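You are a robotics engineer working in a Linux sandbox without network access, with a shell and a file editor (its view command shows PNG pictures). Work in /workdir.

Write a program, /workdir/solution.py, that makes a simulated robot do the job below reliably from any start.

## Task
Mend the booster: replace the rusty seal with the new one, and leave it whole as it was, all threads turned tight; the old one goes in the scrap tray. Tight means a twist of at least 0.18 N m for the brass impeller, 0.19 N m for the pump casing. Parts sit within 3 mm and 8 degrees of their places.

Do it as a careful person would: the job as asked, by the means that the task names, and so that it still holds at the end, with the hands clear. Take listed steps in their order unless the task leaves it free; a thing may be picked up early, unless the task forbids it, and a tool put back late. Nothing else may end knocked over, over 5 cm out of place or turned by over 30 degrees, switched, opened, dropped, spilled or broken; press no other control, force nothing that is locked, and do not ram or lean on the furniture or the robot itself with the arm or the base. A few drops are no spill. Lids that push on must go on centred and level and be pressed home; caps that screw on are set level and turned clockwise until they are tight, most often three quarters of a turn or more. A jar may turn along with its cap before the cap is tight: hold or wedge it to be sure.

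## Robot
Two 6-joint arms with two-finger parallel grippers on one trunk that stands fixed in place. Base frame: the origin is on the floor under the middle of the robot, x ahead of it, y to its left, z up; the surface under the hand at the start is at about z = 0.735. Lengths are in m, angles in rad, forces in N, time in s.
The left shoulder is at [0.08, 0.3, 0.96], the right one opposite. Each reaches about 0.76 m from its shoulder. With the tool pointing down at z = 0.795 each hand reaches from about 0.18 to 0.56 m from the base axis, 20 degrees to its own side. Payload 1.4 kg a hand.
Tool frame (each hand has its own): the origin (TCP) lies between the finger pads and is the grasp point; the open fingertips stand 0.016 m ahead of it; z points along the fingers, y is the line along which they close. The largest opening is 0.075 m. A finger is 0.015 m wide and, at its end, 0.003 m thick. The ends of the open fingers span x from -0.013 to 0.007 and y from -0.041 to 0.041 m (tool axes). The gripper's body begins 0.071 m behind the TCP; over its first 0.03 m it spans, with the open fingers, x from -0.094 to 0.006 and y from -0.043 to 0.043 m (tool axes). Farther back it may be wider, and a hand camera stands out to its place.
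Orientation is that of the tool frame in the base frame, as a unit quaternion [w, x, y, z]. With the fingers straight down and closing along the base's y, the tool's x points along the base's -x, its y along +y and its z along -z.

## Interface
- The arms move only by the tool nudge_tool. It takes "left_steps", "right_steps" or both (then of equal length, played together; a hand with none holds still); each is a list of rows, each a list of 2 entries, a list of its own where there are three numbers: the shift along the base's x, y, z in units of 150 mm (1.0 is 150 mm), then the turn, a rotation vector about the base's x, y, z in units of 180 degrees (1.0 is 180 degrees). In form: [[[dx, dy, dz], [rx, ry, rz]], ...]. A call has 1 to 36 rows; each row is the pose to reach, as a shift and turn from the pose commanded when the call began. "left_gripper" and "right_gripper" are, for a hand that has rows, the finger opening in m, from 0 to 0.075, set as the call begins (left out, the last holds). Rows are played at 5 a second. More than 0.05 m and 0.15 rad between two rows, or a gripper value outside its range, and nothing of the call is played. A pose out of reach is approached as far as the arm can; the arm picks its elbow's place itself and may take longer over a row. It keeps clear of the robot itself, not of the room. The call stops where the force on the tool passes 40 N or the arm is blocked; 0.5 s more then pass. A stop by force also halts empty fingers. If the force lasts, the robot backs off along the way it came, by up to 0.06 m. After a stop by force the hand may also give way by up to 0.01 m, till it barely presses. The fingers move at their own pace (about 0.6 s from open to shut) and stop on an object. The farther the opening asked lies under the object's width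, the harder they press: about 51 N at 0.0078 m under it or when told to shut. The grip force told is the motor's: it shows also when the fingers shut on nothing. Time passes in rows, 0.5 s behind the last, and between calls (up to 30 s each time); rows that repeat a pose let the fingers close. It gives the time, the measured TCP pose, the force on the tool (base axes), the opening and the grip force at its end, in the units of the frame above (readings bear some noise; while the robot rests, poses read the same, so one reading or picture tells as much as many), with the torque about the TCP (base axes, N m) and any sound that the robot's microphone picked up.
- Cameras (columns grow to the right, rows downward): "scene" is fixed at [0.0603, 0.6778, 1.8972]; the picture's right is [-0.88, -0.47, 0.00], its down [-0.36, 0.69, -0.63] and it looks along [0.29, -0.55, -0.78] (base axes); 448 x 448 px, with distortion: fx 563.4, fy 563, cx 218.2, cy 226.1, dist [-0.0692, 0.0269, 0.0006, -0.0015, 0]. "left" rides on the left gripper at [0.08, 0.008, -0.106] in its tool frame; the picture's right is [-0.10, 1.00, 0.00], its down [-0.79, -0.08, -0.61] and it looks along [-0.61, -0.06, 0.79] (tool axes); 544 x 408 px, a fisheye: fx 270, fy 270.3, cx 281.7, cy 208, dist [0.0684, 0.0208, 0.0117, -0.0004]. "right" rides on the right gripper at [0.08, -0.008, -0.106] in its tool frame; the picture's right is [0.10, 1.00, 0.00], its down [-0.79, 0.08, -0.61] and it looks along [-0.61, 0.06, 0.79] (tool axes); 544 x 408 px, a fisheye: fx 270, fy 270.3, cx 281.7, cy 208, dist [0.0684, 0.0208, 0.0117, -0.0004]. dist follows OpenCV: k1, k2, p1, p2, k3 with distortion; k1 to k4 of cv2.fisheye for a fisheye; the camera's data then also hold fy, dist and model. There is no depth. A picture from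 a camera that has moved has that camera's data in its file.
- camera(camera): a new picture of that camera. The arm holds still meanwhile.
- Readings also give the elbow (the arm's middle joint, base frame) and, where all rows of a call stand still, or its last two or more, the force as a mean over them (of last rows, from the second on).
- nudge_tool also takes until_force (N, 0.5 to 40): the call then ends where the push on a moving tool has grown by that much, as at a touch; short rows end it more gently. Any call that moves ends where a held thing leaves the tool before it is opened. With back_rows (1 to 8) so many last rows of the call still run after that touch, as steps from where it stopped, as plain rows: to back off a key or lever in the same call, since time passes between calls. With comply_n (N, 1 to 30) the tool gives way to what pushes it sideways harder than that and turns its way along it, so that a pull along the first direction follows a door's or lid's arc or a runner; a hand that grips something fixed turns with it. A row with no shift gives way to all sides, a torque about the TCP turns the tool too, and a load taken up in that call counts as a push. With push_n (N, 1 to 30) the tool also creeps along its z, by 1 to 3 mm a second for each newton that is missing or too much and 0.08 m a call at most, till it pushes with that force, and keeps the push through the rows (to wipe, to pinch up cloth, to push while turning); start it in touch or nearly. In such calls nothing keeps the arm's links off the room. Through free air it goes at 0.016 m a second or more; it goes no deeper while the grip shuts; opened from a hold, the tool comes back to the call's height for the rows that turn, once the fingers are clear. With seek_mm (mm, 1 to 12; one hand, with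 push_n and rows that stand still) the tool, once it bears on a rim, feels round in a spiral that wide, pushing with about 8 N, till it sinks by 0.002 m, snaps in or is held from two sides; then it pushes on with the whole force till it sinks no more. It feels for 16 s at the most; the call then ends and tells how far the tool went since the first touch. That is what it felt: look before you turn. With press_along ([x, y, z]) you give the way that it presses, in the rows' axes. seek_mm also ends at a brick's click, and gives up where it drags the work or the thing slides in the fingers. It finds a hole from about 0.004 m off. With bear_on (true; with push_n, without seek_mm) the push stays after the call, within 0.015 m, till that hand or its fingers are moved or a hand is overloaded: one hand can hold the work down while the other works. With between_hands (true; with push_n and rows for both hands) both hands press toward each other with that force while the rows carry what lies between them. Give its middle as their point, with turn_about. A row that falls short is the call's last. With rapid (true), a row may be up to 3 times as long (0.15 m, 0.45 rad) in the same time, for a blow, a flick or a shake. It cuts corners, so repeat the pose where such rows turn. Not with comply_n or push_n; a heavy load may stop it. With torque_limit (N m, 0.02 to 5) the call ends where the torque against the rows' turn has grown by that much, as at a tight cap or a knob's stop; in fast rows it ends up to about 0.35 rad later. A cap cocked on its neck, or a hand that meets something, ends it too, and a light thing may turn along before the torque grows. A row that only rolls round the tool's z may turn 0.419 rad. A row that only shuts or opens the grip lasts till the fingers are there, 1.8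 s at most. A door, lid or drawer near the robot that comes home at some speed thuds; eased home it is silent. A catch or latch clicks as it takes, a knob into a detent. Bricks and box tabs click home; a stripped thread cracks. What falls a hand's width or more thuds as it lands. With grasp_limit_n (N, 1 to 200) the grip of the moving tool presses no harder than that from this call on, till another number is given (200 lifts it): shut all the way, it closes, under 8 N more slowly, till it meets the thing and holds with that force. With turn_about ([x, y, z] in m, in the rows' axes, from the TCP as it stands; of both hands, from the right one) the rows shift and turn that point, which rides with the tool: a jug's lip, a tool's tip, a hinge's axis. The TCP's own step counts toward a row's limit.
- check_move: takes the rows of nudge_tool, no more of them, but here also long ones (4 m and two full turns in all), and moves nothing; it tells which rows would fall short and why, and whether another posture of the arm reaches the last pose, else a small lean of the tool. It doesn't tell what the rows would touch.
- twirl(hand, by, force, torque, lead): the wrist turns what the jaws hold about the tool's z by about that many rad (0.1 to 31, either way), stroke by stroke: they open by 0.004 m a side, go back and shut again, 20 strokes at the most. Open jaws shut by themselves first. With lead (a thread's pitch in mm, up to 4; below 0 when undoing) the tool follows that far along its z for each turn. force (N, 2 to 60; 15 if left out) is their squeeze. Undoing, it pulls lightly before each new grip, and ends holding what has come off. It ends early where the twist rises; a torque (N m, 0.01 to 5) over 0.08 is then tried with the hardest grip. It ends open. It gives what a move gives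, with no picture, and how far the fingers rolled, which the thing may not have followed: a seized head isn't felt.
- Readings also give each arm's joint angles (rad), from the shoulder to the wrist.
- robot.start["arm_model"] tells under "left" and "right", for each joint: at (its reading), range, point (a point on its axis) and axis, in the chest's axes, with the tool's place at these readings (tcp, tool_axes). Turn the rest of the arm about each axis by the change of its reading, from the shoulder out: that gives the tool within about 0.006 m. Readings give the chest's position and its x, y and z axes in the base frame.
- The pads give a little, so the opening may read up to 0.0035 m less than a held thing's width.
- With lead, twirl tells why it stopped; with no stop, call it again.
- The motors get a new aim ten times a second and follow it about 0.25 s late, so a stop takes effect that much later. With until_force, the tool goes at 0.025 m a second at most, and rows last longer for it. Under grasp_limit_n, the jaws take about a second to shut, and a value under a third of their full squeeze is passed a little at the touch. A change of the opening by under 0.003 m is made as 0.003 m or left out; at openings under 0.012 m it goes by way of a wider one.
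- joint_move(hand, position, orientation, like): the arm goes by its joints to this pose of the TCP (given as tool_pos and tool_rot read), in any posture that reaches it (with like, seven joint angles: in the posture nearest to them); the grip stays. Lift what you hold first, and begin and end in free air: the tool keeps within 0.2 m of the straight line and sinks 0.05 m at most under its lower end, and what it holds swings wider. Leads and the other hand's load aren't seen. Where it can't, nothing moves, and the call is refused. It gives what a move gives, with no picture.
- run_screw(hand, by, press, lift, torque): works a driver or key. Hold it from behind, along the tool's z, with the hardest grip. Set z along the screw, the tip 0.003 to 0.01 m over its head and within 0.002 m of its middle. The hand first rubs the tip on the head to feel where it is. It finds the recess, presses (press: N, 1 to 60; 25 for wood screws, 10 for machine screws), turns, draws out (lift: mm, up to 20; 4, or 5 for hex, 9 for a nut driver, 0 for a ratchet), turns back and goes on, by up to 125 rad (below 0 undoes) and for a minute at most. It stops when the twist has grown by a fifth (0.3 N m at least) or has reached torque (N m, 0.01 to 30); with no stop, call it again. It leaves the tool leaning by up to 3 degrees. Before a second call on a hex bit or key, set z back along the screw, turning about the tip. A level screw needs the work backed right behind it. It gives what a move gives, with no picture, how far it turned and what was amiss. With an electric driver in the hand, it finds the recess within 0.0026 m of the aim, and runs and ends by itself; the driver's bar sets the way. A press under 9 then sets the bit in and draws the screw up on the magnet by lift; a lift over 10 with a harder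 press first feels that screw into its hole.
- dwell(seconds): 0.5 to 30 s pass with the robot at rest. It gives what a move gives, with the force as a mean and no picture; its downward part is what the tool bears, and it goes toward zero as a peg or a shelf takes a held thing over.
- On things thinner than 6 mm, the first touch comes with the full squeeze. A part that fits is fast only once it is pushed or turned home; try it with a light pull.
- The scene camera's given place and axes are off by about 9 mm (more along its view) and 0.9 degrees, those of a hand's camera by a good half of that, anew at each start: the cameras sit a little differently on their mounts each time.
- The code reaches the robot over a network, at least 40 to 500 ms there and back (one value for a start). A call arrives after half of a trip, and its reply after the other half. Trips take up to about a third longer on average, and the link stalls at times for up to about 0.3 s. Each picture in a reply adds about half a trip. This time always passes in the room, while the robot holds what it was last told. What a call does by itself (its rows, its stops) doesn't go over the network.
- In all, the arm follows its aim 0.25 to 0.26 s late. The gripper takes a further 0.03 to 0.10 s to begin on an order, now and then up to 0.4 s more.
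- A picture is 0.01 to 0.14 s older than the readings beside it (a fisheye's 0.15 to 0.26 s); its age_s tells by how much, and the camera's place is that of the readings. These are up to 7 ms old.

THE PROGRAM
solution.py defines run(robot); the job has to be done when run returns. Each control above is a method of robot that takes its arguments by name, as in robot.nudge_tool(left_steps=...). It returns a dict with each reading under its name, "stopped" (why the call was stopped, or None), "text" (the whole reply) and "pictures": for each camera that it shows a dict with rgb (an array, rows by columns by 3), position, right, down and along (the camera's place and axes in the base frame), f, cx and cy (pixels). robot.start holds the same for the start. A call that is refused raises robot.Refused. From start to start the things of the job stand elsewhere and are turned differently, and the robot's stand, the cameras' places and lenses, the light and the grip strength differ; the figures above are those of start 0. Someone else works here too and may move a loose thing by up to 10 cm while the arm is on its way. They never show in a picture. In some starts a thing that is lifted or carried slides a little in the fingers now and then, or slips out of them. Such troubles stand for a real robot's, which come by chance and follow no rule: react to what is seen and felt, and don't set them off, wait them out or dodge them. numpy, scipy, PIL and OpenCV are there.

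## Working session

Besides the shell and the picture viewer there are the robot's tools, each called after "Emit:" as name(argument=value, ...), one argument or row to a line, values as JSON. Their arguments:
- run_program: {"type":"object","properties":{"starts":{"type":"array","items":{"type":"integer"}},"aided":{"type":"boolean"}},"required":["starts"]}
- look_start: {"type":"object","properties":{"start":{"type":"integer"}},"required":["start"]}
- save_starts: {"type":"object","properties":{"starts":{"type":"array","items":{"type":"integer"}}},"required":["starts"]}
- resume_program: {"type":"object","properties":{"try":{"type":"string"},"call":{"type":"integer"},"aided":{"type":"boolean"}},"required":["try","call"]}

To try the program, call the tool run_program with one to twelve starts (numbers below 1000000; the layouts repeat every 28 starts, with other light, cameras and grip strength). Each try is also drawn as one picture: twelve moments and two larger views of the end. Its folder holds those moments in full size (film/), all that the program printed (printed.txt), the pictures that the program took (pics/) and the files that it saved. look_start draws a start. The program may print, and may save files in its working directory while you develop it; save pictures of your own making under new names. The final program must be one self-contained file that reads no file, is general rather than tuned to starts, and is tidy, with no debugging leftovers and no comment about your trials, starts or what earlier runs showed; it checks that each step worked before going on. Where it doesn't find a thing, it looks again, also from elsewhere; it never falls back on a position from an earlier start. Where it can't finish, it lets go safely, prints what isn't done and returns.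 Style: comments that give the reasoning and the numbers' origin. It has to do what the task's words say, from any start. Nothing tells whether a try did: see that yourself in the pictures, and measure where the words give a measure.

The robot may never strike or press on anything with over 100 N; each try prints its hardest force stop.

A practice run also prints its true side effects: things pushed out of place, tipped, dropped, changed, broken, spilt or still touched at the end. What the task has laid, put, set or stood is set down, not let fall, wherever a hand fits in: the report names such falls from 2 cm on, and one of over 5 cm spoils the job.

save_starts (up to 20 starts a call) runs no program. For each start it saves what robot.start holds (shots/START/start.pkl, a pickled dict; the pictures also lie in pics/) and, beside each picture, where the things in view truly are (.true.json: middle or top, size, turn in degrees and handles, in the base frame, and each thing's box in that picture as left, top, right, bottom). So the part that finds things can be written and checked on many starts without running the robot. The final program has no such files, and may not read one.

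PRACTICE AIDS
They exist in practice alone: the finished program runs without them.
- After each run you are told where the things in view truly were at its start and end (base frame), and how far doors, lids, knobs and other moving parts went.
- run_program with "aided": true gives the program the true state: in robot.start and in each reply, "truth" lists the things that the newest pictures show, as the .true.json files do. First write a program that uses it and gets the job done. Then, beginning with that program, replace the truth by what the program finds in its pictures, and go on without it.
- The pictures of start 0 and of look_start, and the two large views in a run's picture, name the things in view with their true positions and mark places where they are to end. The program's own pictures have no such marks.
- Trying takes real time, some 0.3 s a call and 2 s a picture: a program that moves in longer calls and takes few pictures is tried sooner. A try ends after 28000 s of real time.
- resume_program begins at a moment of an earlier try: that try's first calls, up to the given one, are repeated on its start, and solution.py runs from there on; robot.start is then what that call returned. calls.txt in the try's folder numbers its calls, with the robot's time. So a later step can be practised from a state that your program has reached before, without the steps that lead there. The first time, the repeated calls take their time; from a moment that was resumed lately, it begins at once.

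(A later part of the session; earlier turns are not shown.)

```bash
cd /workdir; cat dev/p4_arm.py
```

```text
# ---------------------------------------------------------------- one arm

# The middle of the pads' ends in the tool's frame, and how much lower the tilted hand's fingertips reach.
PADS, TIPS = np.array([-0.002, 0, 0.007]), 0.0135


class Trouble(Exception):
    """A step has gone wrong."""


def gap(target, frame):
    """Shift and turn, in the outer frame's axes, that take a pose to the target."""
    return np.r_[target[:3, 3] - frame[:3, 3], rotvec(target[:3, :3] @ frame[:3, :3].T)]


def moved(frame, change):
    return pose(frame[:3, 3] + change[:3], rot(change[3:]) @ frame[:3, :3])


def raised(frame, height):
    return pose(frame[:3, 3] + height * UP, frame[:3, :3])


def grasp_pose(point, yaw, tilt):
    """The tool's pose that has its pads at a point, the fingers pointing down and, by `tilt`, along `yaw`."""
    rotation = rot(UP * yaw) @ rot([0, -tilt, 0]) @ np.diag([-1.0, 1, -1])
    return pose(np.asarray(point) - rotation @ PADS, rotation)


def tilt_of(hold):
    """The hand's tilt at which a part stands upright, from the part's pose in the tool's frame."""
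    return np.arctan2(-hold[0, 2], -hold[2, 2])


class Kinematics:
    """The arm's six joints, as robot.start describes them."""

    def __init__(self, model, chest):
        real = [k for k, axis in enumerate(model["axis"]) if np.any(axis)]
        self.home, self.limits = np.array(model["at"])[real], np.array(model["range"])[real]
        self.points, self.axes = np.array(model["point"])[real] + chest, unit(np.array(model["axis"])[real])
        self.tool = pose(np.array(model["tcp"]) + chest,
                         Rotation.from_matrix(np.array(model["tool_axes"]).T).as_matrix())

    def forward(self, angles):
        """The tool's pose and its Jacobian."""
        frame, axes, points = np.eye(4), [], []
        for point, axis, angle in zip(self.points, self.axes, angles - self.home):
            axes.append(frame[:3, :3] @ axis)
            points.append(apply(frame, point))
            frame = frame @ about(point, axis * angle)
        frame = frame @ self.tool
        return frame, np.vstack([np.cross(axes, frame[:3, 3] - points).T, np.transpose(axes)])

    def inverse(self, target, angles, offsets=np.zeros(6)):
        """The joint angles nearest to `angles` that reach the target, and by how much they miss it."""
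        for _ in range(40):
            frame, jacobian = self.forward(angles)
            miss = gap(target, frame)
            if np.linalg.norm(miss) < 2e-5:
                break
            step = np.linalg.solve(jacobian.T @ jacobian + 5e-5 * np.eye(6), jacobian.T @ miss)
            angles = np.clip(angles + step * min(1, 0.4 / np.abs(step).max()), *(self.limits.T + offsets))
        return angles, np.linalg.norm(miss)


class Arm:
    """Moves a hand to true poses in the world's frame.

    The readings come from the motors, whose zeros are off by degrees. Every picture that shows the board gives
    the tool's true pose; from these come the joints' offsets, and the newest one corrects what they leave over.
    """

    def __init__(self, robot, name):
        self.robot, self.name, self.side = robot, name, 1 if name == "left" else -1
        self.kinematics = Kinematics(robot.start["arm_model"][name], np.array(robot.start["chest position"]))
        self.angles = self.kinematics.home
        self.take(robot.start)
        self.command = self.read
        self.mount, self.wood = nominal_mount(self.side), np.zeros(3)
        self.offsets, self.shift, self.rest = np.zeros(6), np.zeros(3), np.zeros(6)
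        self.fixes = []
        # What the hand holds, and that part's pose in the tool's frame.
        self.part, self.hold = None, np.eye(4)

    def take(self, reply):
        self.reply = reply
        w, *xyz = reply[self.name + "_tool_rot"]
        self.read = pose(reply[self.name + "_tool_pos"], Rotation.from_quat([*xyz, w]).as_matrix())
        self.angles = self.kinematics.inverse(self.read, self.angles)[0]
        self.twist, self.width = reply[self.name + "_ft_torque"][2], reply[self.name + "_width"]

    def true_pose(self, angles):
        frame = self.kinematics.forward(angles + self.offsets)[0]
        return moved(frame, self.rest + np.r_[self.shift, 0, 0, 0])

    @property
    def tool(self):
        """Where the tool truly is."""
        return self.true_pose(self.angles)

    @property
    def aim(self):
        """Where it would truly be if it followed its command exactly."""
        return self.true_pose(self.kinematics.inverse(self.command, self.angles)[0])

    @property
    def load(self):
        """Where the held part truly is."""
        return self.tool @ self.hold

    @property
    def shoulder(self):
        return self.kinematics.points[0] + self.shift

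    def radial(self, point):
        """The heading from the shoulder to a point."""
        way = point[:2] - self.shoulder[:2]
        return np.arctan2(way[1], way[0])

    def angles_for(self, target, near):
        angles, miss = self.kinematics.inverse(moved(target, -self.rest - np.r_[self.shift, 0, 0, 0]),
                                               near + self.offsets, self.offsets)
        return angles - self.offsets, miss

    def reaches(self, *targets):
        """Whether the arm gets to all these poses with 3 degrees to spare in every joint."""
        angles = np.r_[self.radial(targets[0][:3, 3]), 0.8, 1.4, 0.6, np.pi / 2, 0]
        for target in targets:
            angles, miss = self.angles_for(target, angles)
            if miss > 5e-4 or np.abs(angles[:, None] - self.kinematics.limits).min() < 0.05 or angles[2] < 0.3:
                return False
            # By check_move, the robot keeps the fingers and the camera this far from its stand and its shoulder;
            # a centimetre is added for the corrections to a command.
            tool = self.kinematics.forward(angles)[0]
            x, y, z = apply(tool, nominal_mount(self.side)[:3, 3])
            if (tool[0, 3] < 0.225 or np.hypot(max(x - 0.14, 0), max(z - 0.825, 0)) < 0.06
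                    or np.hypot(x - 0.06, abs(y) - 0.3) < 0.095):
                return False
        return True

    def learn(self, tool, doubt):
        """Take in a true pose of the tool, known to within `doubt`; None is for an arm that is under strain."""
        if doubt is not None:
            # The joints' offsets explain a pose to about 1.2 mm and 0.3 degrees.
            self.fixes = [fix for fix in self.fixes[-30:] if np.abs(fix[0] - self.angles).max() > 0.04]
            self.fixes += [(self.angles, tool, 1 / np.hypot(doubt, np.repeat([0.0012, 0.005], 3)))]
            # The offsets of the big joints are under a degree, those of the wrist up to five.
            prior = np.diag(1 / np.array([0.015, 0.015, 0.015, 0.05, 0.05, 0.05, 1, 1, 0.01])**2)
            for _ in range(3):
                information, pull = prior.copy(), -prior @ np.r_[self.offsets, 0, 0, self.shift[2]]
                for angles, seen, weight in self.fixes:
                    frame, jacobian = self.kinematics.forward(angles + self.offsets)
                    slopes = np.hstack([jacobian, np.eye(6)[:, :3]]) * weight[:, None]
                    information += slopes.T @ slopes
                    pull += slopes.T @ ((gap(seen, frame) - np.r_[self.shift, 0, 0, 0]) * weight)
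                step = np.linalg.solve(information, pull)
                self.offsets, self.shift = self.offsets + step[:6], self.shift + step[6:]
        self.rest = np.zeros(6)
        self.rest = gap(tool, self.tool)

    def picture(self):
        picture = Picture(self.robot.camera(camera=self.name)["pictures"][self.name])
        picture.tones -= self.wood
        hide_gripper(picture, self.mount, self.width)
        return picture

    def play(self, poses, grip=None, **options):
        """Play true poses as rows; tells why the call was stopped, if it was."""
        angles, commands = self.angles, []
        for target in poses:
            angles = self.angles_for(target, angles)[0]
            commands.append(self.kinematics.forward(angles)[0])
        return self.send(commands, grip, **options)

    def send(self, commands, grip=None, **options):
        rows, last = [], self.command
        for command in commands:
            change = gap(command, last)
            count = max(1, int(np.ceil(max(np.linalg.norm(change[:3]) / 0.045, np.linalg.norm(change[3:]) / 0.14))))
            rows += [moved(last, change * k / count) for k in range(1, count + 1)]
            last = command
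        for first in range(0, len(rows), 36):
            batch = rows[first:first + 36]
            changes = [gap(row, self.command) for row in batch]
            call = {self.name + "_steps": [[(c[:3] / 0.15).tolist(), (c[3:] / np.pi).tolist()] for c in changes]}
            if grip is not None:
                call[self.name + "_gripper"] = float(np.clip(grip, 0, MAX_OPEN))
            self.take(self.robot.nudge_tool(**call, **options))
            stop = self.reply["stopped"] or next((key for key in self.reply if "out of reach" in key), None)
            self.command = self.read if stop else batch[-1]
            if self.part and (self.width < self.part.width - 0.008 or "left the tool" in (stop or "")):
                part, self.part, self.hold = self.part, None, np.eye(4)
                part.on_pump = False
                raise Trouble(f"the {part.name} slips out of the fingers")
            if stop:
                return stop
        return None

    def go(self, *targets, step=0.025, grip=None):
        """Move in straight lines through free air."""
        rows = [self.aim]
        for target in targets:
            start = rows[-1]
            change = gap(target, start)
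            count = max(1, int(np.ceil(max(np.linalg.norm(change[:3]) / step, np.linalg.norm(change[3:]) / 0.1))))
            rows += [moved(start, change * k / count) for k in range(1, count + 1)]
        stop = self.play(rows[1:] + rows[-1:], grip)
        if stop:
            raise Trouble(f"the {self.name} arm was stopped on its way: {stop}")

    def shut(self, part, slack):
        """Grip a part; tells whether something of its width, or up to `slack` wider, is between the pads."""
        self.send([self.command] * 7, 0, grasp_limit_n=part.squeeze)
        return -0.003 < self.width - part.width < slack

    def relax(self):
        """Take the strain out of the arm, so that it doesn't spring away when the fingers open."""
        self.send([self.read] * 2)

    def let_go(self, width):
        self.part, self.hold = None, np.eye(4)
        self.send([self.command] * 3, width)

    def steer(self, change):
        """The command's pose after a change of the held part's pose, or of the empty tool's."""
        return moved(self.aim @ self.hold, change) @ inv(self.hold)

    def settle(self, target, tolerance):
        """Bring the held part, or the empty tool, to a pose in free air.

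        Friction lets the joints rest up to 4 mm short of their aim; a fading wiggle shakes that out.
        """
        for _ in range(3):
            miss = gap(target, self.load)
            if np.linalg.norm(miss[:2]) < tolerance and abs(miss[2]) < 0.0025:
                break
            wiggle = np.r_[0.6 * np.cross(UP, heading(self.radial(target[:3, 3]))) + UP, 0, 0, 0]
            self.play([self.steer(miss + 0.001 * size * wiggle) for size in (5, 5, -4, -4, 3, 3, -2, -2, 1, 1, 0, 0)])

    def lower(self, target, step, tolerance=np.inf, guided=False):
        """Bring the held part, or the empty tool, straight down to a pose; False if it comes to bear before.

        Each step makes up for the sideways miss that the readings show, and waits if that is over `tolerance`.
        The arm is a spring of 1 N a millimetre, so it bears lightly once it trails 3 mm more than it did in free air.
        High above the target, where no touch is due, friction is given more room.
        """
        lags, waits = [], 0
        gain = np.zeros(6) if guided else np.array([0.8, 0.8, 0, 0.4, 0.4, 0.4])
        for _ in range(60):
            height, miss = self.load[2, 3], gap(target, self.load)
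            if miss[2] > -0.001:
                return True
            bearing = max(lags + [0.003]) + 0.003 if miss[2] > -0.0065 else max(lags + [0.005]) + 0.005
            if height - (self.aim @ self.hold)[2, 3] > bearing:
                return False
            waits = waits + 1 if np.linalg.norm(miss[:2]) > tolerance else 0
            drop = 0 if 0 < waits < 4 else min(step, max(-miss[2], 0.002))
            if self.play([self.steer(gain * miss - np.r_[0, 0, drop, 0, 0, 0])] * 2):
                return False
            if drop and height - self.load[2, 3] > 0.6 * drop:
                lags.append(self.load[2, 3] - (self.aim @ self.hold)[2, 3])
        return False
```

```bash
cd /workdir; sed -n 1,470p dev/p5_job.py
```

```text
# ---------------------------------------------------------------- the job

# What else stands on the board, as (x, y, radius, top): a stud, and the handles at its ends.
FIXTURES = [(-0.07, 0.172, 0.006, 0.753)] + [(x, y, 0.02, 0.78) for x in (-0.04, 0, 0.04) for y in (-0.42, 0.42)]
TRAY_HALF, TRAY_Z, TRAY_TOP = np.array([0.045, 0.055]), 0.751, 0.771
TRAY_WALL = np.vstack([np.linspace(start, end, 8) for start, end, _ in rectangle_sides(TRAY_HALF - 0.002)])
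# Tilts of the hand, best first, that show a held part's side and what lies under it. Over the board, the gripper's
# body allows 40 degrees the other way, and the camera 43 this way.
TILTS = np.radians([27, 22, 32, 36, 16])
ALL_TILTS = np.radians([-39, -30, -20, -10, 0, 10, 20, 27, 35, 43])
# Turns that point a part's axis all ways, about 30 degrees apart.
ATTITUDES = [rot(UP * 2 * np.pi * k / count) @ rot([0, ring * np.pi / 6, 0])
             for ring, count in enumerate((1, 6, 10, 12, 10, 6, 1)) for k in range(count)]
# Where to try next, in millimetres ahead of and beside the hand, when a part catches on its way down. The
# pictures tell the distance from the camera least well.
TAPS = [(0, 0), (0, 0), (1, 0), (-1, 0), (0, 0.9), (0, -0.9), (2, 0), (-2, 0), (1.2, 1.2), (-1.2, -1.2), (1.2, -1.2),
        (-1.2, 1.2), (0, 0), (0, 2), (0, -2), (3, 0), (-3, 0)]
# The job asks for 0.19 N m. The reading holds up to 0.15 of friction; the loose pump turns along at 1.4.
TIGHT = 0.45


def hand_spheres(opening):
    """Balls (x, y, z, radius) in the tool's frame that cover the fingers, the gripper, the camera and the wrist."""
    finger = np.array([[-0.002, 0.002, 0.010, 0.007], [0, 0.003, -0.014, 0.008], [-0.022, 0.002, -0.012, 0.007],
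                       [0, 0.008, -0.044, 0.011], [-0.038, 0.004, -0.044, 0.011]]) + [0, opening / 2, 0, 0]
    half = np.vstack([finger, [[x, 0.04, -0.082, 0.02] for x in (-0.08, -0.045, -0.01)]])
    return np.vstack([half, half * [1, -1, 1, 1], [[0.08, 0, -0.106, 0.03], [0.04, 0, -0.11, 0.025]],
                      [[-0.044, 0, -0.13, 0.035], [-0.044, 0, -0.18, 0.04], [-0.11, 0, -0.19, 0.045]]])


def clearance(tool, opening, cylinders):
    """The gap between the hand and things that stand on the board, given as (x, y, radius, top)."""
    spheres, cylinders = hand_spheres(opening), np.array(cylinders)
    centres = apply(tool, spheres[:, :3])[:, None]
    aside = np.linalg.norm(centres[..., :2] - cylinders[:, :2], axis=-1) - cylinders[:, 2]
    above = centres[..., 2] - cylinders[:, 3]
    gaps = np.hypot(np.maximum(aside, 0), np.maximum(above, 0)).min(1)
    # The leaflet's foot is 2 cm or more beyond the board, and it leans back from there.
    to_leaflet = BOARD_HALF[0] + 0.02 + 0.3 * (centres[:, 0, 2] - TABLE_Z) - centres[:, 0, 0]
    return (np.minimum(gaps, to_leaflet) - spheres[:, 3]).min()


def hide_cylinders(picture, cylinders):
    ring = heading(np.arange(12) * np.pi / 6)
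    for x, y, radius, top in cylinders:
        picture.hide(apply(picture.frame, np.vstack([radius * ring + [x, y, z] for z in (BOARD_Z, top)])), 2)


def stands(frame):
    return lean(frame) < 0.01


def off_line(points, start, ends):
    """How far points lie from the straight ways between a start and its ends, seen from above."""
    points, way = points[..., :2] - start[:2], ends[..., :2] - start[:2]
    share = np.clip((points * way).sum(-1) / ((way**2).sum(-1) + 1e-9), 0, 1)
    return np.linalg.norm(points - share[..., None] * way, axis=-1)


class Job:
    def __init__(self, robot):
        self.robot = robot
        self.arms = self.left, self.right = Arm(robot, "left"), Arm(robot, "right")
        self.parts = self.casing, self.diffuser, self.impeller, self.rusty, self.new = make_parts()
        self.new.on_pump = False
        self.pump, self.tray, self.avoided = np.eye(4), None, []
        self.active = self.worker = self.tilt = self.window = None
        self.chance = np.random.default_rng(0)

    # ------------------------------------------------------------ what stands where

    def stack(self):
        return [(part.radius, part.seat, part.seat + part.height + part.thread * part.lead)
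                for part in self.parts if part.on_pump]

    def on_axis(self, z):
        return apply(self.pump, z * UP)

    def pump_cylinders(self):
        """The pump as (x, y, radius, top): its body, outlet, shaft and plate, and the parts on it."""
        pump = [(0, 0, 0.046, COLLAR_Z), (0.06, 0, 0.016, 0.842), (0, 0, 0.007, SHAFT_Z)]
        pump += [(x, y, 0.039, 0.758) for x in (-0.03, 0.03) for y in (-0.034, 0.034)]
        pump += [(0, 0, radius, top) for radius, _, top in self.stack()]
        return [(*apply(self.pump, [x, y, 0])[:2], *size) for x, y, *size in pump]

    def within_pump(self, point):
        return point[2] < COLLAR_Z - 0.003 and np.linalg.norm(point[:2] - self.pump[:2, 3]) < 0.049

    def loose_cylinders(self, but=None):
        cylinders = []
        for part in self.parts:
            if part is not but and part.frame is not None:
                hull, middle = apply(part.frame, part.hull), apply(part.frame, part.middle)
                cylinders.append((*middle[:2], np.linalg.norm((hull - middle)[:, :2], axis=1).max(), hull[:, 2].max()))
        return cylinders

    def tray_cylinders(self):
        if self.tray is None:
            return []
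        return [(*self.tray[:2], TRAY_HALF[0], TRAY_Z)] + [(x, y, 0.003, TRAY_TOP) for x, y, _ in self.tray + TRAY_WALL]

    def obstacles(self, but=None):
        return FIXTURES + self.pump_cylinders() + self.loose_cylinders(but) + self.tray_cylinders()

    def on_ground(self, places):
        """These places at the height of what is there: the table, the board, the pump's plate or the tray."""
        floors = [(np.eye(4), BOARD_HALF, BOARD_Z), (self.pump, PLATE_HALF, PLATE_Z)]
        floors += [] if self.tray is None else [(pose(self.tray), TRAY_HALF, TRAY_Z)]
        places = places * [1, 1, 0] + TABLE_Z * UP
        for frame, half, z in floors:
            places[..., 2] = np.where((np.abs(apply(inv(frame), places)[..., :2]) < half).all(-1), z, places[..., 2])
        return places

    def top(self):
        return max(top for *_, top in self.obstacles())

    def travel_height(self, arm, turning=False):
        """The height of the pads at which the hand and its load, even while it is turned over, pass everything."""
        below = apply(arm.tool, PADS) - (apply(arm.load, arm.part.hull) if arm.part else apply(arm.tool, [PADS]))
        hang = (np.linalg.norm(below, axis=1) if turning else below[:, 2]).max()
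        return self.top() + max(hang + 0.012, 0.035)

    # ------------------------------------------------------------ looking

    def get_bearings(self, arm):
        """Find the bench from scratch, from a place where the hand is over everything."""
        mounts = [fit_mount(Picture(self.robot.start["pictures"][arm.name]), arm.side)]
        for x, y, tilt in ((0.31, 0.2, 0.2), (0.36, 0.1, 0.3), (0.26, 0.26, 0.1)):
            view = grasp_pose([x, y * arm.side, 0.99], -0.35 * arm.side, tilt)
            arm.go(raised(arm.aim, view[2, 3] - arm.aim[2, 3]), view)
            picture = Picture(self.robot.camera(camera=arm.name)["pictures"][arm.name])
            mounts.append(fit_mount(picture, arm.side))
            arm.mount = inv(max(mounts, key=lambda fit: fit.merit).frame)
            hide_gripper(picture, arm.mount, arm.width)
            arm.wood = picture.wood_tone()
            picture.tones -= arm.wood
            camera = arm.tool @ arm.mount
            place = find_motor(picture, inv(camera), np.array([0.42, 0, 0]) + grid([0.24, 0.28, 0], 0.005))
            if place is None:
                continue
            camera = pose(-place) @ camera
            guesses = bench_guesses(picture, camera, unit(apply(inv(camera), MOTOR_Z * UP)), self.stack())
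            fit = max((Fit(picture, inv(guess), partial(bench_edges, board=np.eye(4), stack=self.stack()),
                           [0.015] * 3 + [0.03] * 3, [14, 10, 7, 5, 3, 2, 2], guess[:3, 3]) for guess in guesses),
                      key=lambda fit: fit.merit)
            if fit.share(BOARD) > 0.6 and fit.share(PLATE) > 0.6:
                picture.frame = fit.frame
                arm.learn(inv(fit.frame) @ inv(arm.mount), fit.doubt)
                return picture
        raise Trouble(f"the {arm.name} hand's camera doesn't find the pump")

    def fit_bench(self, arm, picture, over):
        """Fit the board and the pump. It stands loose, so from `over` it its place is measured too."""
        board, rest, arm.rest = inv(self.pump), arm.rest, np.zeros(6)
        camera, arm.rest = board @ arm.tool @ arm.mount, rest
        fit_from = partial(Fit, picture, inv(camera), partial(bench_edges, board=board, stack=self.stack()),
                           pivot=camera[:3, 3])
        spread = np.r_[[0.002] * 3, [0.01] * 3, [0.001, 0.001, 0.008] * int(over)]
        fit = fit_from(spread, [7, 5, 3, 2, 2])
        # In a posture that is new to it, the arm's readings may be several degrees off.
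        for enough, turns in ((0.75, np.zeros((1, 3))), (0.6, grid([0.07, 0.07, 0], 0.07))):
            if fit.share() < enough:
                wider = max((fit_from(3 * spread, [16, 12, 8, 5, 3, 2, 2], start=[0, 0, 0, *camera[:3, :3] @ turn])
                             for turn in turns), key=Fit.share)
                fit = wider if wider.share() > fit.share() + 0.1 else fit
        return fit

    def look(self, arm, strained=False, weigh_load=True):
        """Take a picture, and learn from it where the hand, its load and the pump truly are."""
        picture = arm.picture()
        if arm.part:
            if weigh_load:
                self.see_load(arm, picture)
            picture.hide(apply(inv(arm.mount) @ arm.hold, arm.part.hull), 3)
        over = np.linalg.norm((arm.tool - self.pump)[:2, 3]) < 0.05
        fit = self.fit_bench(arm, picture, over)
        missing = fit.count(PLATE) > 20 and fit.share(PLATE, SCREWS, FLANGE) < 0.3
        if over and not missing and (np.linalg.norm(fit.x[6:8]) > 0.0015 or abs(fit.x[8]) > 0.01):
            self.pump = self.pump @ inv(flat_pose(*fit.x[6:]))
        if fit.share() > 0.45 or fit.share(BOARD) > 0.7:
            arm.learn(self.pump @ inv(fit.frame) @ inv(arm.mount), None if strained or missing else fit.doubt[:6])
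        picture.frame = inv(arm.tool @ arm.mount)
        self.fit = fit  # DEV
        if missing and fit.share(BOARD) > 0.6 and self.see_pump(picture):
            self.choose_worker()
            raise Trouble("the pump doesn't stay in its place")
        if missing and over:
            raise Trouble("the pump isn't where it was")
        return picture

    def see_pump(self, picture):
        """Look all over the board for the pump; tells whether it is seen in a new place."""
        place = find_motor(picture, picture.frame, grid([*BOARD_HALF, 0], 0.005))
        if place is None:
            return False
        fit = max((Fit(picture, picture.frame @ flat_pose(*place[:2], yaw_of(self.pump) + turn),
                       partial(bench_edges, board=None, stack=self.stack()), [0.008, 0.008, 0.001, 0.002, 0.002, 0.1],
                       [12, 8, 5, 3, 2, 2], BOARD_Z * UP) for turn in np.arange(-4, 5) * 0.17), key=Fit.share)
        seen = inv(picture.frame) @ fit.frame
        if fit.share() > 0.55:
            self.pump = flat_pose(*apply(seen, BOARD_Z * UP)[:2], yaw_of(seen))
        return fit.share() > 0.55

    def see_load(self, arm, picture):
        """Measure how the part lies in the hand: it can slide between the pads, and swing about them."""
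        part = arm.part
        # A picture tells little about a flat part's tilt.
        spread = [0.003, 0.0007, 0.003, 0.01, 0.02 * (part.height / part.radius)**2, 0.02]
        before = inv(arm.mount) @ arm.hold
        fit = part.fit(picture, before, spread)
        if not fit.sound or fit.quality < part.quality - 0.12:
            swings, slides = np.arange(-6, 7) * 0.12, grid([0.015, 0, 0.018], 0.0015)
            frames = np.concatenate([before @ shifted(about(UP * part.grip_height, [0, swing, 0]), slides)
                                     for swing in swings])
            other = part.find(picture, frames, spread, 0.3 * np.repeat(np.abs(swings), len(slides)))
            if other and (not fit.sound or other.share() > fit.share() + 0.08):
                fit = other
        if fit.sound:
            part.quality = fit.quality
            arm.hold = arm.mount @ fit.frame
        self.load_fit = fit  # DEV

    def see_hexagon(self, picture, frame):
        """The upright casing's pose turned so that two flats of its hexagon face along y."""
        fits = [self.casing.fit(picture, picture.frame @ frame @ flat_pose(0, 0, yaw), [0.001] * 3 + [0.005, 0.005, 0.1])
                for yaw in np.arange(8) * np.pi / 24]
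        fit = max(fits, key=lambda fit: fit.share(DETAIL))
        return flat_pose(*frame[:2, 3], yaw_of(inv(picture.frame) @ fit.frame), frame[2, 3])

    def fit_on_axis(self, picture, part):
        """The part's fit if it is on the pump's axis, at its seat or above."""
        frames = picture.frame @ self.pump @ shifted(pose((part.seat + 0.015) * UP), grid([0.001, 0.001, 0.017], 0.001))
        return part.find(picture, frames, [0.0004, 0.0004, 0.003, 0.02, 0.02, 0.01])

    def fit_about(self, picture, part, frame):
        """The part's fit if it lies about so."""
        spread = [0.003, 0.003, 0.0015, 0.006, 0.006, 0.01] if stands(frame) else [0.003] * 3 + [0.15, 0.15, 0.01]
        return part.find(picture, picture.frame @ shifted(frame, grid([0.009, 0.009, 0], 0.001)), spread)

    def fit_fallen(self, picture, part, place, rise):
        """The part's fit, turned any way, if it rests about on `place` or up to `rise` higher or lower."""
        shifts = grid([0.5 * part.radius, 0.5 * part.radius, 0], part.radius / 8)
        eye = inv(picture.frame)[:3, 3]
        ray = (eye - place) / (eye - place)[2]
        shifts = np.vstack([shifts + lift * ray for lift in grid([0, 0, rise], 0.008)[:, 2]])
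        fits = part.fits_turned(picture, [part.resting(place, turn) for turn in ATTITUDES], shifts)
        return max((fit for fit in fits if fit.sound and abs(part.bottom(inv(picture.frame) @ fit.frame) - place[2])
                    < rise + 0.005), key=lambda fit: fit.quality, default=None)

    def likely_places(self, picture, part, places, count, upright=False):
        turns = ATTITUDES[:1] + ([] if upright else ATTITUDES[17:29:2] + ATTITUDES[-1:])
        scores = np.max([colour_scores(picture, picture.frame @ shifted(part.resting(0 * UP, turn), places), part.probes)
                         for turn in turns], 0)
        return [places[k] for k in best_apart(scores, places, 0.01 + 0.8 * part.radius, count) if scores[k] > 0.3]

    def sightings(self, picture, part):
        """Poses in which a loose part seems to lie, with their fits and their odds.

        Most often a part stands on the board or sits on the pump's axis. One that has been handled may lie any way.
        """
        found = []
        if part.handled:
            places = self.on_axis(COLLAR_Z + 0.008) + grid([0.032, 0.032, 0.016], 0.004)
            found += [(self.fit_on_axis(picture, part), 0.1)]
            found += [(self.fit_fallen(picture, part, place, 0.016), -0.05)
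                      for place in self.likely_places(picture, part, places, 2)]
        bare = picture.hidden.copy()
        hide_cylinders(picture, [thing for thing in self.pump_cylinders() if thing[3] > MOTOR_Z]
                       + self.loose_cylinders(but=part))
        places = self.on_ground(grid([*BOARD_HALF, 0], part.radius / 5))
        found += [(self.fit_about(picture, part, pose(place)), 0.1)
                  for place in self.likely_places(picture, part, places, 4, upright=True)]
        if part.handled:
            places = self.on_ground(grid([0.26, 0.44, 0], max(part.radius / 4, 0.004)))
            found += [(self.fit_fallen(picture, part, place, 0.008), -0.15 * (place[2] == TABLE_Z))
                      for place in self.likely_places(picture, part, places, 4)]
        picture.hidden = bare
        found = [(inv(picture.frame) @ fit.frame, fit, odds) for fit, odds in found if fit]
        return [entry for entry in found if not self.within_pump(apply(entry[0], part.middle))]

    def believe(self, picture, part, frame):
        """Take it that the part lies so; a rim that is level to within 4 mm means that it stands."""
        if part.reversible and frame[2, 2] < 0:
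            frame = part.reverse(frame)
        level = lean(frame) * part.radius < 0.004
        part.on_pump = level and np.linalg.norm((frame - self.pump)[:2, 3]) < 0.003 and frame[2, 3] < part.seat + 0.034
        part.frame = None if part.on_pump else frame
        if level and frame[2, 3] < MOTOR_Z:
            part.frame = pose(apply(frame, part.middle) - part.middle)
            if part is self.casing:
                part.frame = self.see_hexagon(picture, part.frame)

    def follow(self, picture, part):
        """Bring a loose part's place up to date; it is forgotten if the part isn't there."""
        fit, part.frame = self.fit_about(picture, part, part.frame), None
        self.part_fit = fit  # DEV
        if fit:
            self.believe(picture, part, inv(picture.frame) @ fit.frame)

    def see_tray(self, picture):
        places = BOARD_Z * UP + grid([*BOARD_HALF, 0], 0.004)
        scores = colour_scores(picture, picture.frame @ shifted(np.eye(4), places), TRAY_PROBES)
        if scores.max() > 0.75:
            self.tray = places[scores > scores.max() - 0.06].mean(0)
        return scores.max() > 0.75

    def views(self, arms, near, height):
        """Pictures from more and more places, those nearest to `near` first."""
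        spots = [(arm, np.array([x, y * arm.side])) for arm in arms
                 for x, y in ((-0.07, 0.2), (-0.14, 0.1), (0.0, 0.3), (-0.02, 0.0))]
        for arm, spot in sorted(spots, key=lambda entry: np.linalg.norm(entry[1] - near[:2])
                                + 0.1 * (entry[0] is not self.active)):
            point = np.r_[spot, max(0.96, self.travel_height(arm) + height)]
            for tilt in (0.1, 0.25, 0.4, 0.55):
                view = grasp_pose(point, arm.radial(point), tilt)
                if arm.reaches(view):
                    self.travel(arm, view)
                    yield self.look(arm)
                    break

    def find_tray(self, arms):
        if not any(self.see_tray(picture) for picture in self.views(arms, np.array([0, -0.25]), 0)):
            raise Trouble("the tray is nowhere to be seen")

    def find_part(self, part, *at_hand):
        """Look round for a part. What only looks like it seldom does so from two sides, so a second view decides."""
        pictures, found, best = [], [], (0,)
        near = self.active.tool[:3, 3] if self.active else 0 * UP
        for picture in chain(at_hand, self.views(self.arms, near, part.height)):
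            pictures.append(picture)
            found += [(frame, odds, []) for frame, _, odds in self.sightings(picture, part)]
            for frame, odds, qualities in found:
                qualities += [part.fit(other, other.frame @ frame, [0.002] * 3 + [0.03, 0.03, 0.1]).quality
                              for other in pictures[len(qualities):]]
                if len(qualities) > 1 and np.sort(qualities)[-2] + odds > best[0]:
                    best = np.sort(qualities)[-2] + odds, pictures[np.argmax(qualities)], frame
            self.confirmed = found, best  # DEV
            if best[0] > max(0.96 - 0.04 * len(pictures), 0.78):
                return self.believe(best[1], part, best[2])
        part.handled = True
        raise Trouble(f"the {part.name} is nowhere to be seen")

    # ------------------------------------------------------------ planning and moving

    def park(self, arm):
        point = np.array([0.34, 0.36 * arm.side, 0.98]) + arm.shift
        self.active = arm
        self.travel(arm, grasp_pose(point, 0, 0.2))
        self.active = None

    def travel(self, arm, target, grip=None):
        """Up, across over everything, and down to a pose of the tool; one arm works at a time."""
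        if self.active not in (arm, None):
            self.park(self.active)
        self.active = arm
        start = arm.aim
        turning = np.linalg.norm((target - start)[2, :3]) > 0.3
        high = self.travel_height(arm, turning)
        if np.linalg.norm((target - start)[:2, 3]) < 0.02 and not turning:
            return arm.go(target, grip=grip)
        # Friction and the load keep a rising hand up to 6 mm under its aim.
        rise = high + 0.005 - apply(start, PADS)[2]
        if rise > 0.003:
            arm.go(raised(start, rise), step=0.015)
        arm.go(raised(target, max(high + 0.005 - apply(target, PADS)[2], 0)), target, grip=grip)

    def turning_room(self, arm, tilt):
        """The headings between which the hand can turn about the pump's axis, up to 66 degrees each way."""
        radial, ends = arm.radial(self.on_axis(0)), []
        if not arm.reaches(*(grasp_pose(self.on_axis(z), radial, tilt) for z in (0.865, 0.975))):
            return radial, radial
        for way in (-1, 1):
            swing = 1.15
            while swing > 0 and not arm.reaches(*(grasp_pose(self.on_axis(z), radial + way * swing, tilt)
                                                  for z in (0.865, 0.93))):
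                swing -= 0.05
            ends.append(radial + way * swing)
        return tuple(ends)

    def choose_worker(self):
        """The arm nearer to the pump does the turning, at the tilt that gives it the longest strokes."""
        self.worker = min(self.arms, key=lambda arm: np.linalg.norm(arm.shoulder[:2] - self.pump[:2, 3]) + 0.02 * arm.side)
        rooms = {tilt: self.turning_room(self.worker, tilt) for tilt in TILTS}
        self.tilt = max(rooms, key=lambda tilt: round(np.ptp(rooms[tilt]), 1))
        self.window = rooms[self.tilt]
        if np.ptp(self.window) < 1.15:
            raise Trouble("the pump is out of reach")

    def serves_pump(self, arm, part, tilt):
        """Whether the arm can bring a part to the pump, or take it from there, with its hand at this tilt."""
        if not 0.15 < tilt < 0.75 or (part.thread and arm is not self.worker):
            return False
        yaw = arm.radial(self.on_axis(0))
        heights = part.seat + part.grip_height, max([*part.ledges, SHAFT_Z]) + part.grip_height + 0.03
        return arm.reaches(*(grasp_pose(self.on_axis(z), yaw, tilt) for z in heights))

    def fitter(self, arm, part):
        """The arm that takes a part to where it belongs: this one, if it can."""
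        if part is self.rusty:
            return self.left if self.tray[1] > 0 else self.right
        return arm if any(self.serves_pump(arm, part, tilt) for tilt in TILTS) else self.worker

    def grip_point(self, part):
        """Where the pads go on a loose part: a toppled one is held by its middle, the casing always by its hexagon."""
        height = part.grip_height if lean(part.frame) < 0.6 or part is self.casing else part.height / 2.2
        point = apply(part.frame, height * UP)
        return np.r_[point[:2], max(point[2], max(part.bottom(part.frame), TABLE_Z) + TIPS + 0.0005)]

    def grip_heading(self, part):
        """A heading at which the fingers fit a loose part well, and the step from one such heading to the next."""
        if part is self.casing and stands(part.frame):
            return yaw_of(part.frame), np.pi / 3
        return np.arctan2(part.frame[1, 2], part.frame[0, 2]), np.pi / 16

    def headings(self, arm, point, along=0.0, step=np.pi / 16):
        """The headings, whole steps from `along`, that the wrist allows at a point."""
        turns = wrap(along - arm.radial(point) + np.arange(0, 2 * np.pi - 0.01, step))
        return arm.radial(point) + turns[np.abs(turns) < 2.2]

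    def worth(self, arm, part, point, yaw, tilt, things):
        """The room round the hand, which counts up to 25 mm, less a little for a turned wrist."""
        room = clearance(grasp_pose(point, yaw, tilt), part.opening, things)
        return min(room, 0.025) + 2 * min(room, 0) - 0.008 * min(abs(yaw - arm.radial(point)), 1.4), room

    def can_stoop(self, arm, part, point, yaw, tilt):
        high = self.top() + part.grip_height + 0.015
        return arm.reaches(*(grasp_pose([*point[:2], z], yaw, tilt) for z in (point[2] - 0.005, high)))

    def plan_pick(self, part):
        """The arm, heading and tilt for picking a part up; best are those that get it upright to the pump.

        After misses, chance has a growing say, so that other ways are tried.
        """
        point, things, options = self.grip_point(part), self.obstacles(but=part), []
        for arm in self.arms:
            fits, serves = self.fitter(arm, part) is arm, cache(partial(self.serves_pump, arm, part))
            for yaw, tilt in product(self.headings(arm, point, *self.grip_heading(part)),
                                     [*TILTS, 0.0, 0.75, -0.35] if stands(part.frame) else ALL_TILTS):
                # The pads square up a part that is 20 degrees askew.
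                askew = abs(part.frame[:3, 2] @ heading(yaw + np.pi / 2))
                upright = tilt_of(part.hold(grasp_pose(point, yaw, tilt), part.frame))
                # Beyond these tilts the fingers' flanks meet the casing's shoulder.
                if askew > 0.35 or (part is self.casing and not -1.15 < upright < 1.65):
                    continue
                worth, room = self.worth(arm, part, point, yaw, tilt, things)
                delivers = fits and (part is self.rusty or serves(round(upright, 2)))
                worth += 0.015 * delivers + 0.003 * (arm is self.worker) - 0.1 * max(-arm.side * point[1], 0)
                worth -= 0.03 * askew + 0.01 * abs(wrap(upright - self.tilt)) + 0.03 * max(abs(upright) - 0.75, 0)
                options.append((worth + 0.003 * part.misses * self.chance.normal(), room, arm, yaw, tilt))
        # The hand's balls are wider than the hand, and it is lowered gently.
        for _, room, arm, yaw, tilt in sorted(options, key=lambda option: -option[0]):
            if room > -0.01 and self.can_stoop(arm, part, point, yaw, tilt):
                return arm, yaw, tilt
        part.frame = None
        raise Trouble(f"no hand gets at the {part.name}")

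    def spot_costs(self, arm, places):
        """How ill places suit the held part.

        No part should pass over another, so the first to come off goes farthest, and the seals' ways stay free.
        """
        part, pump = arm.part, self.on_axis(0)
        due = 0.12 + 0.1 * (self.diffuser.on_pump + self.impeller.on_pump)
        costs = np.abs(np.linalg.norm((places - pump)[:, :2], axis=1) - due) - 0.3 * arm.side * places[:, 1]
        for x, y, radius, _ in self.loose_cylinders(but=part) + self.tray_cylinders()[:1]:
            costs += 2 * np.maximum(part.radius + radius - off_line(np.array([x, y]), pump, places), 0)
        for end in [self.tray] + ([] if self.new.frame is None else [self.new.frame[:3, 3]]):
            costs += 2 * np.maximum(part.radius + 0.025 - off_line(places, pump, end), 0)
        # An arm that is stretched far feels a touch badly.
        return costs + 2 * np.maximum(np.linalg.norm((places - arm.shoulder)[:, :2], axis=1) - 0.42, 0)
```

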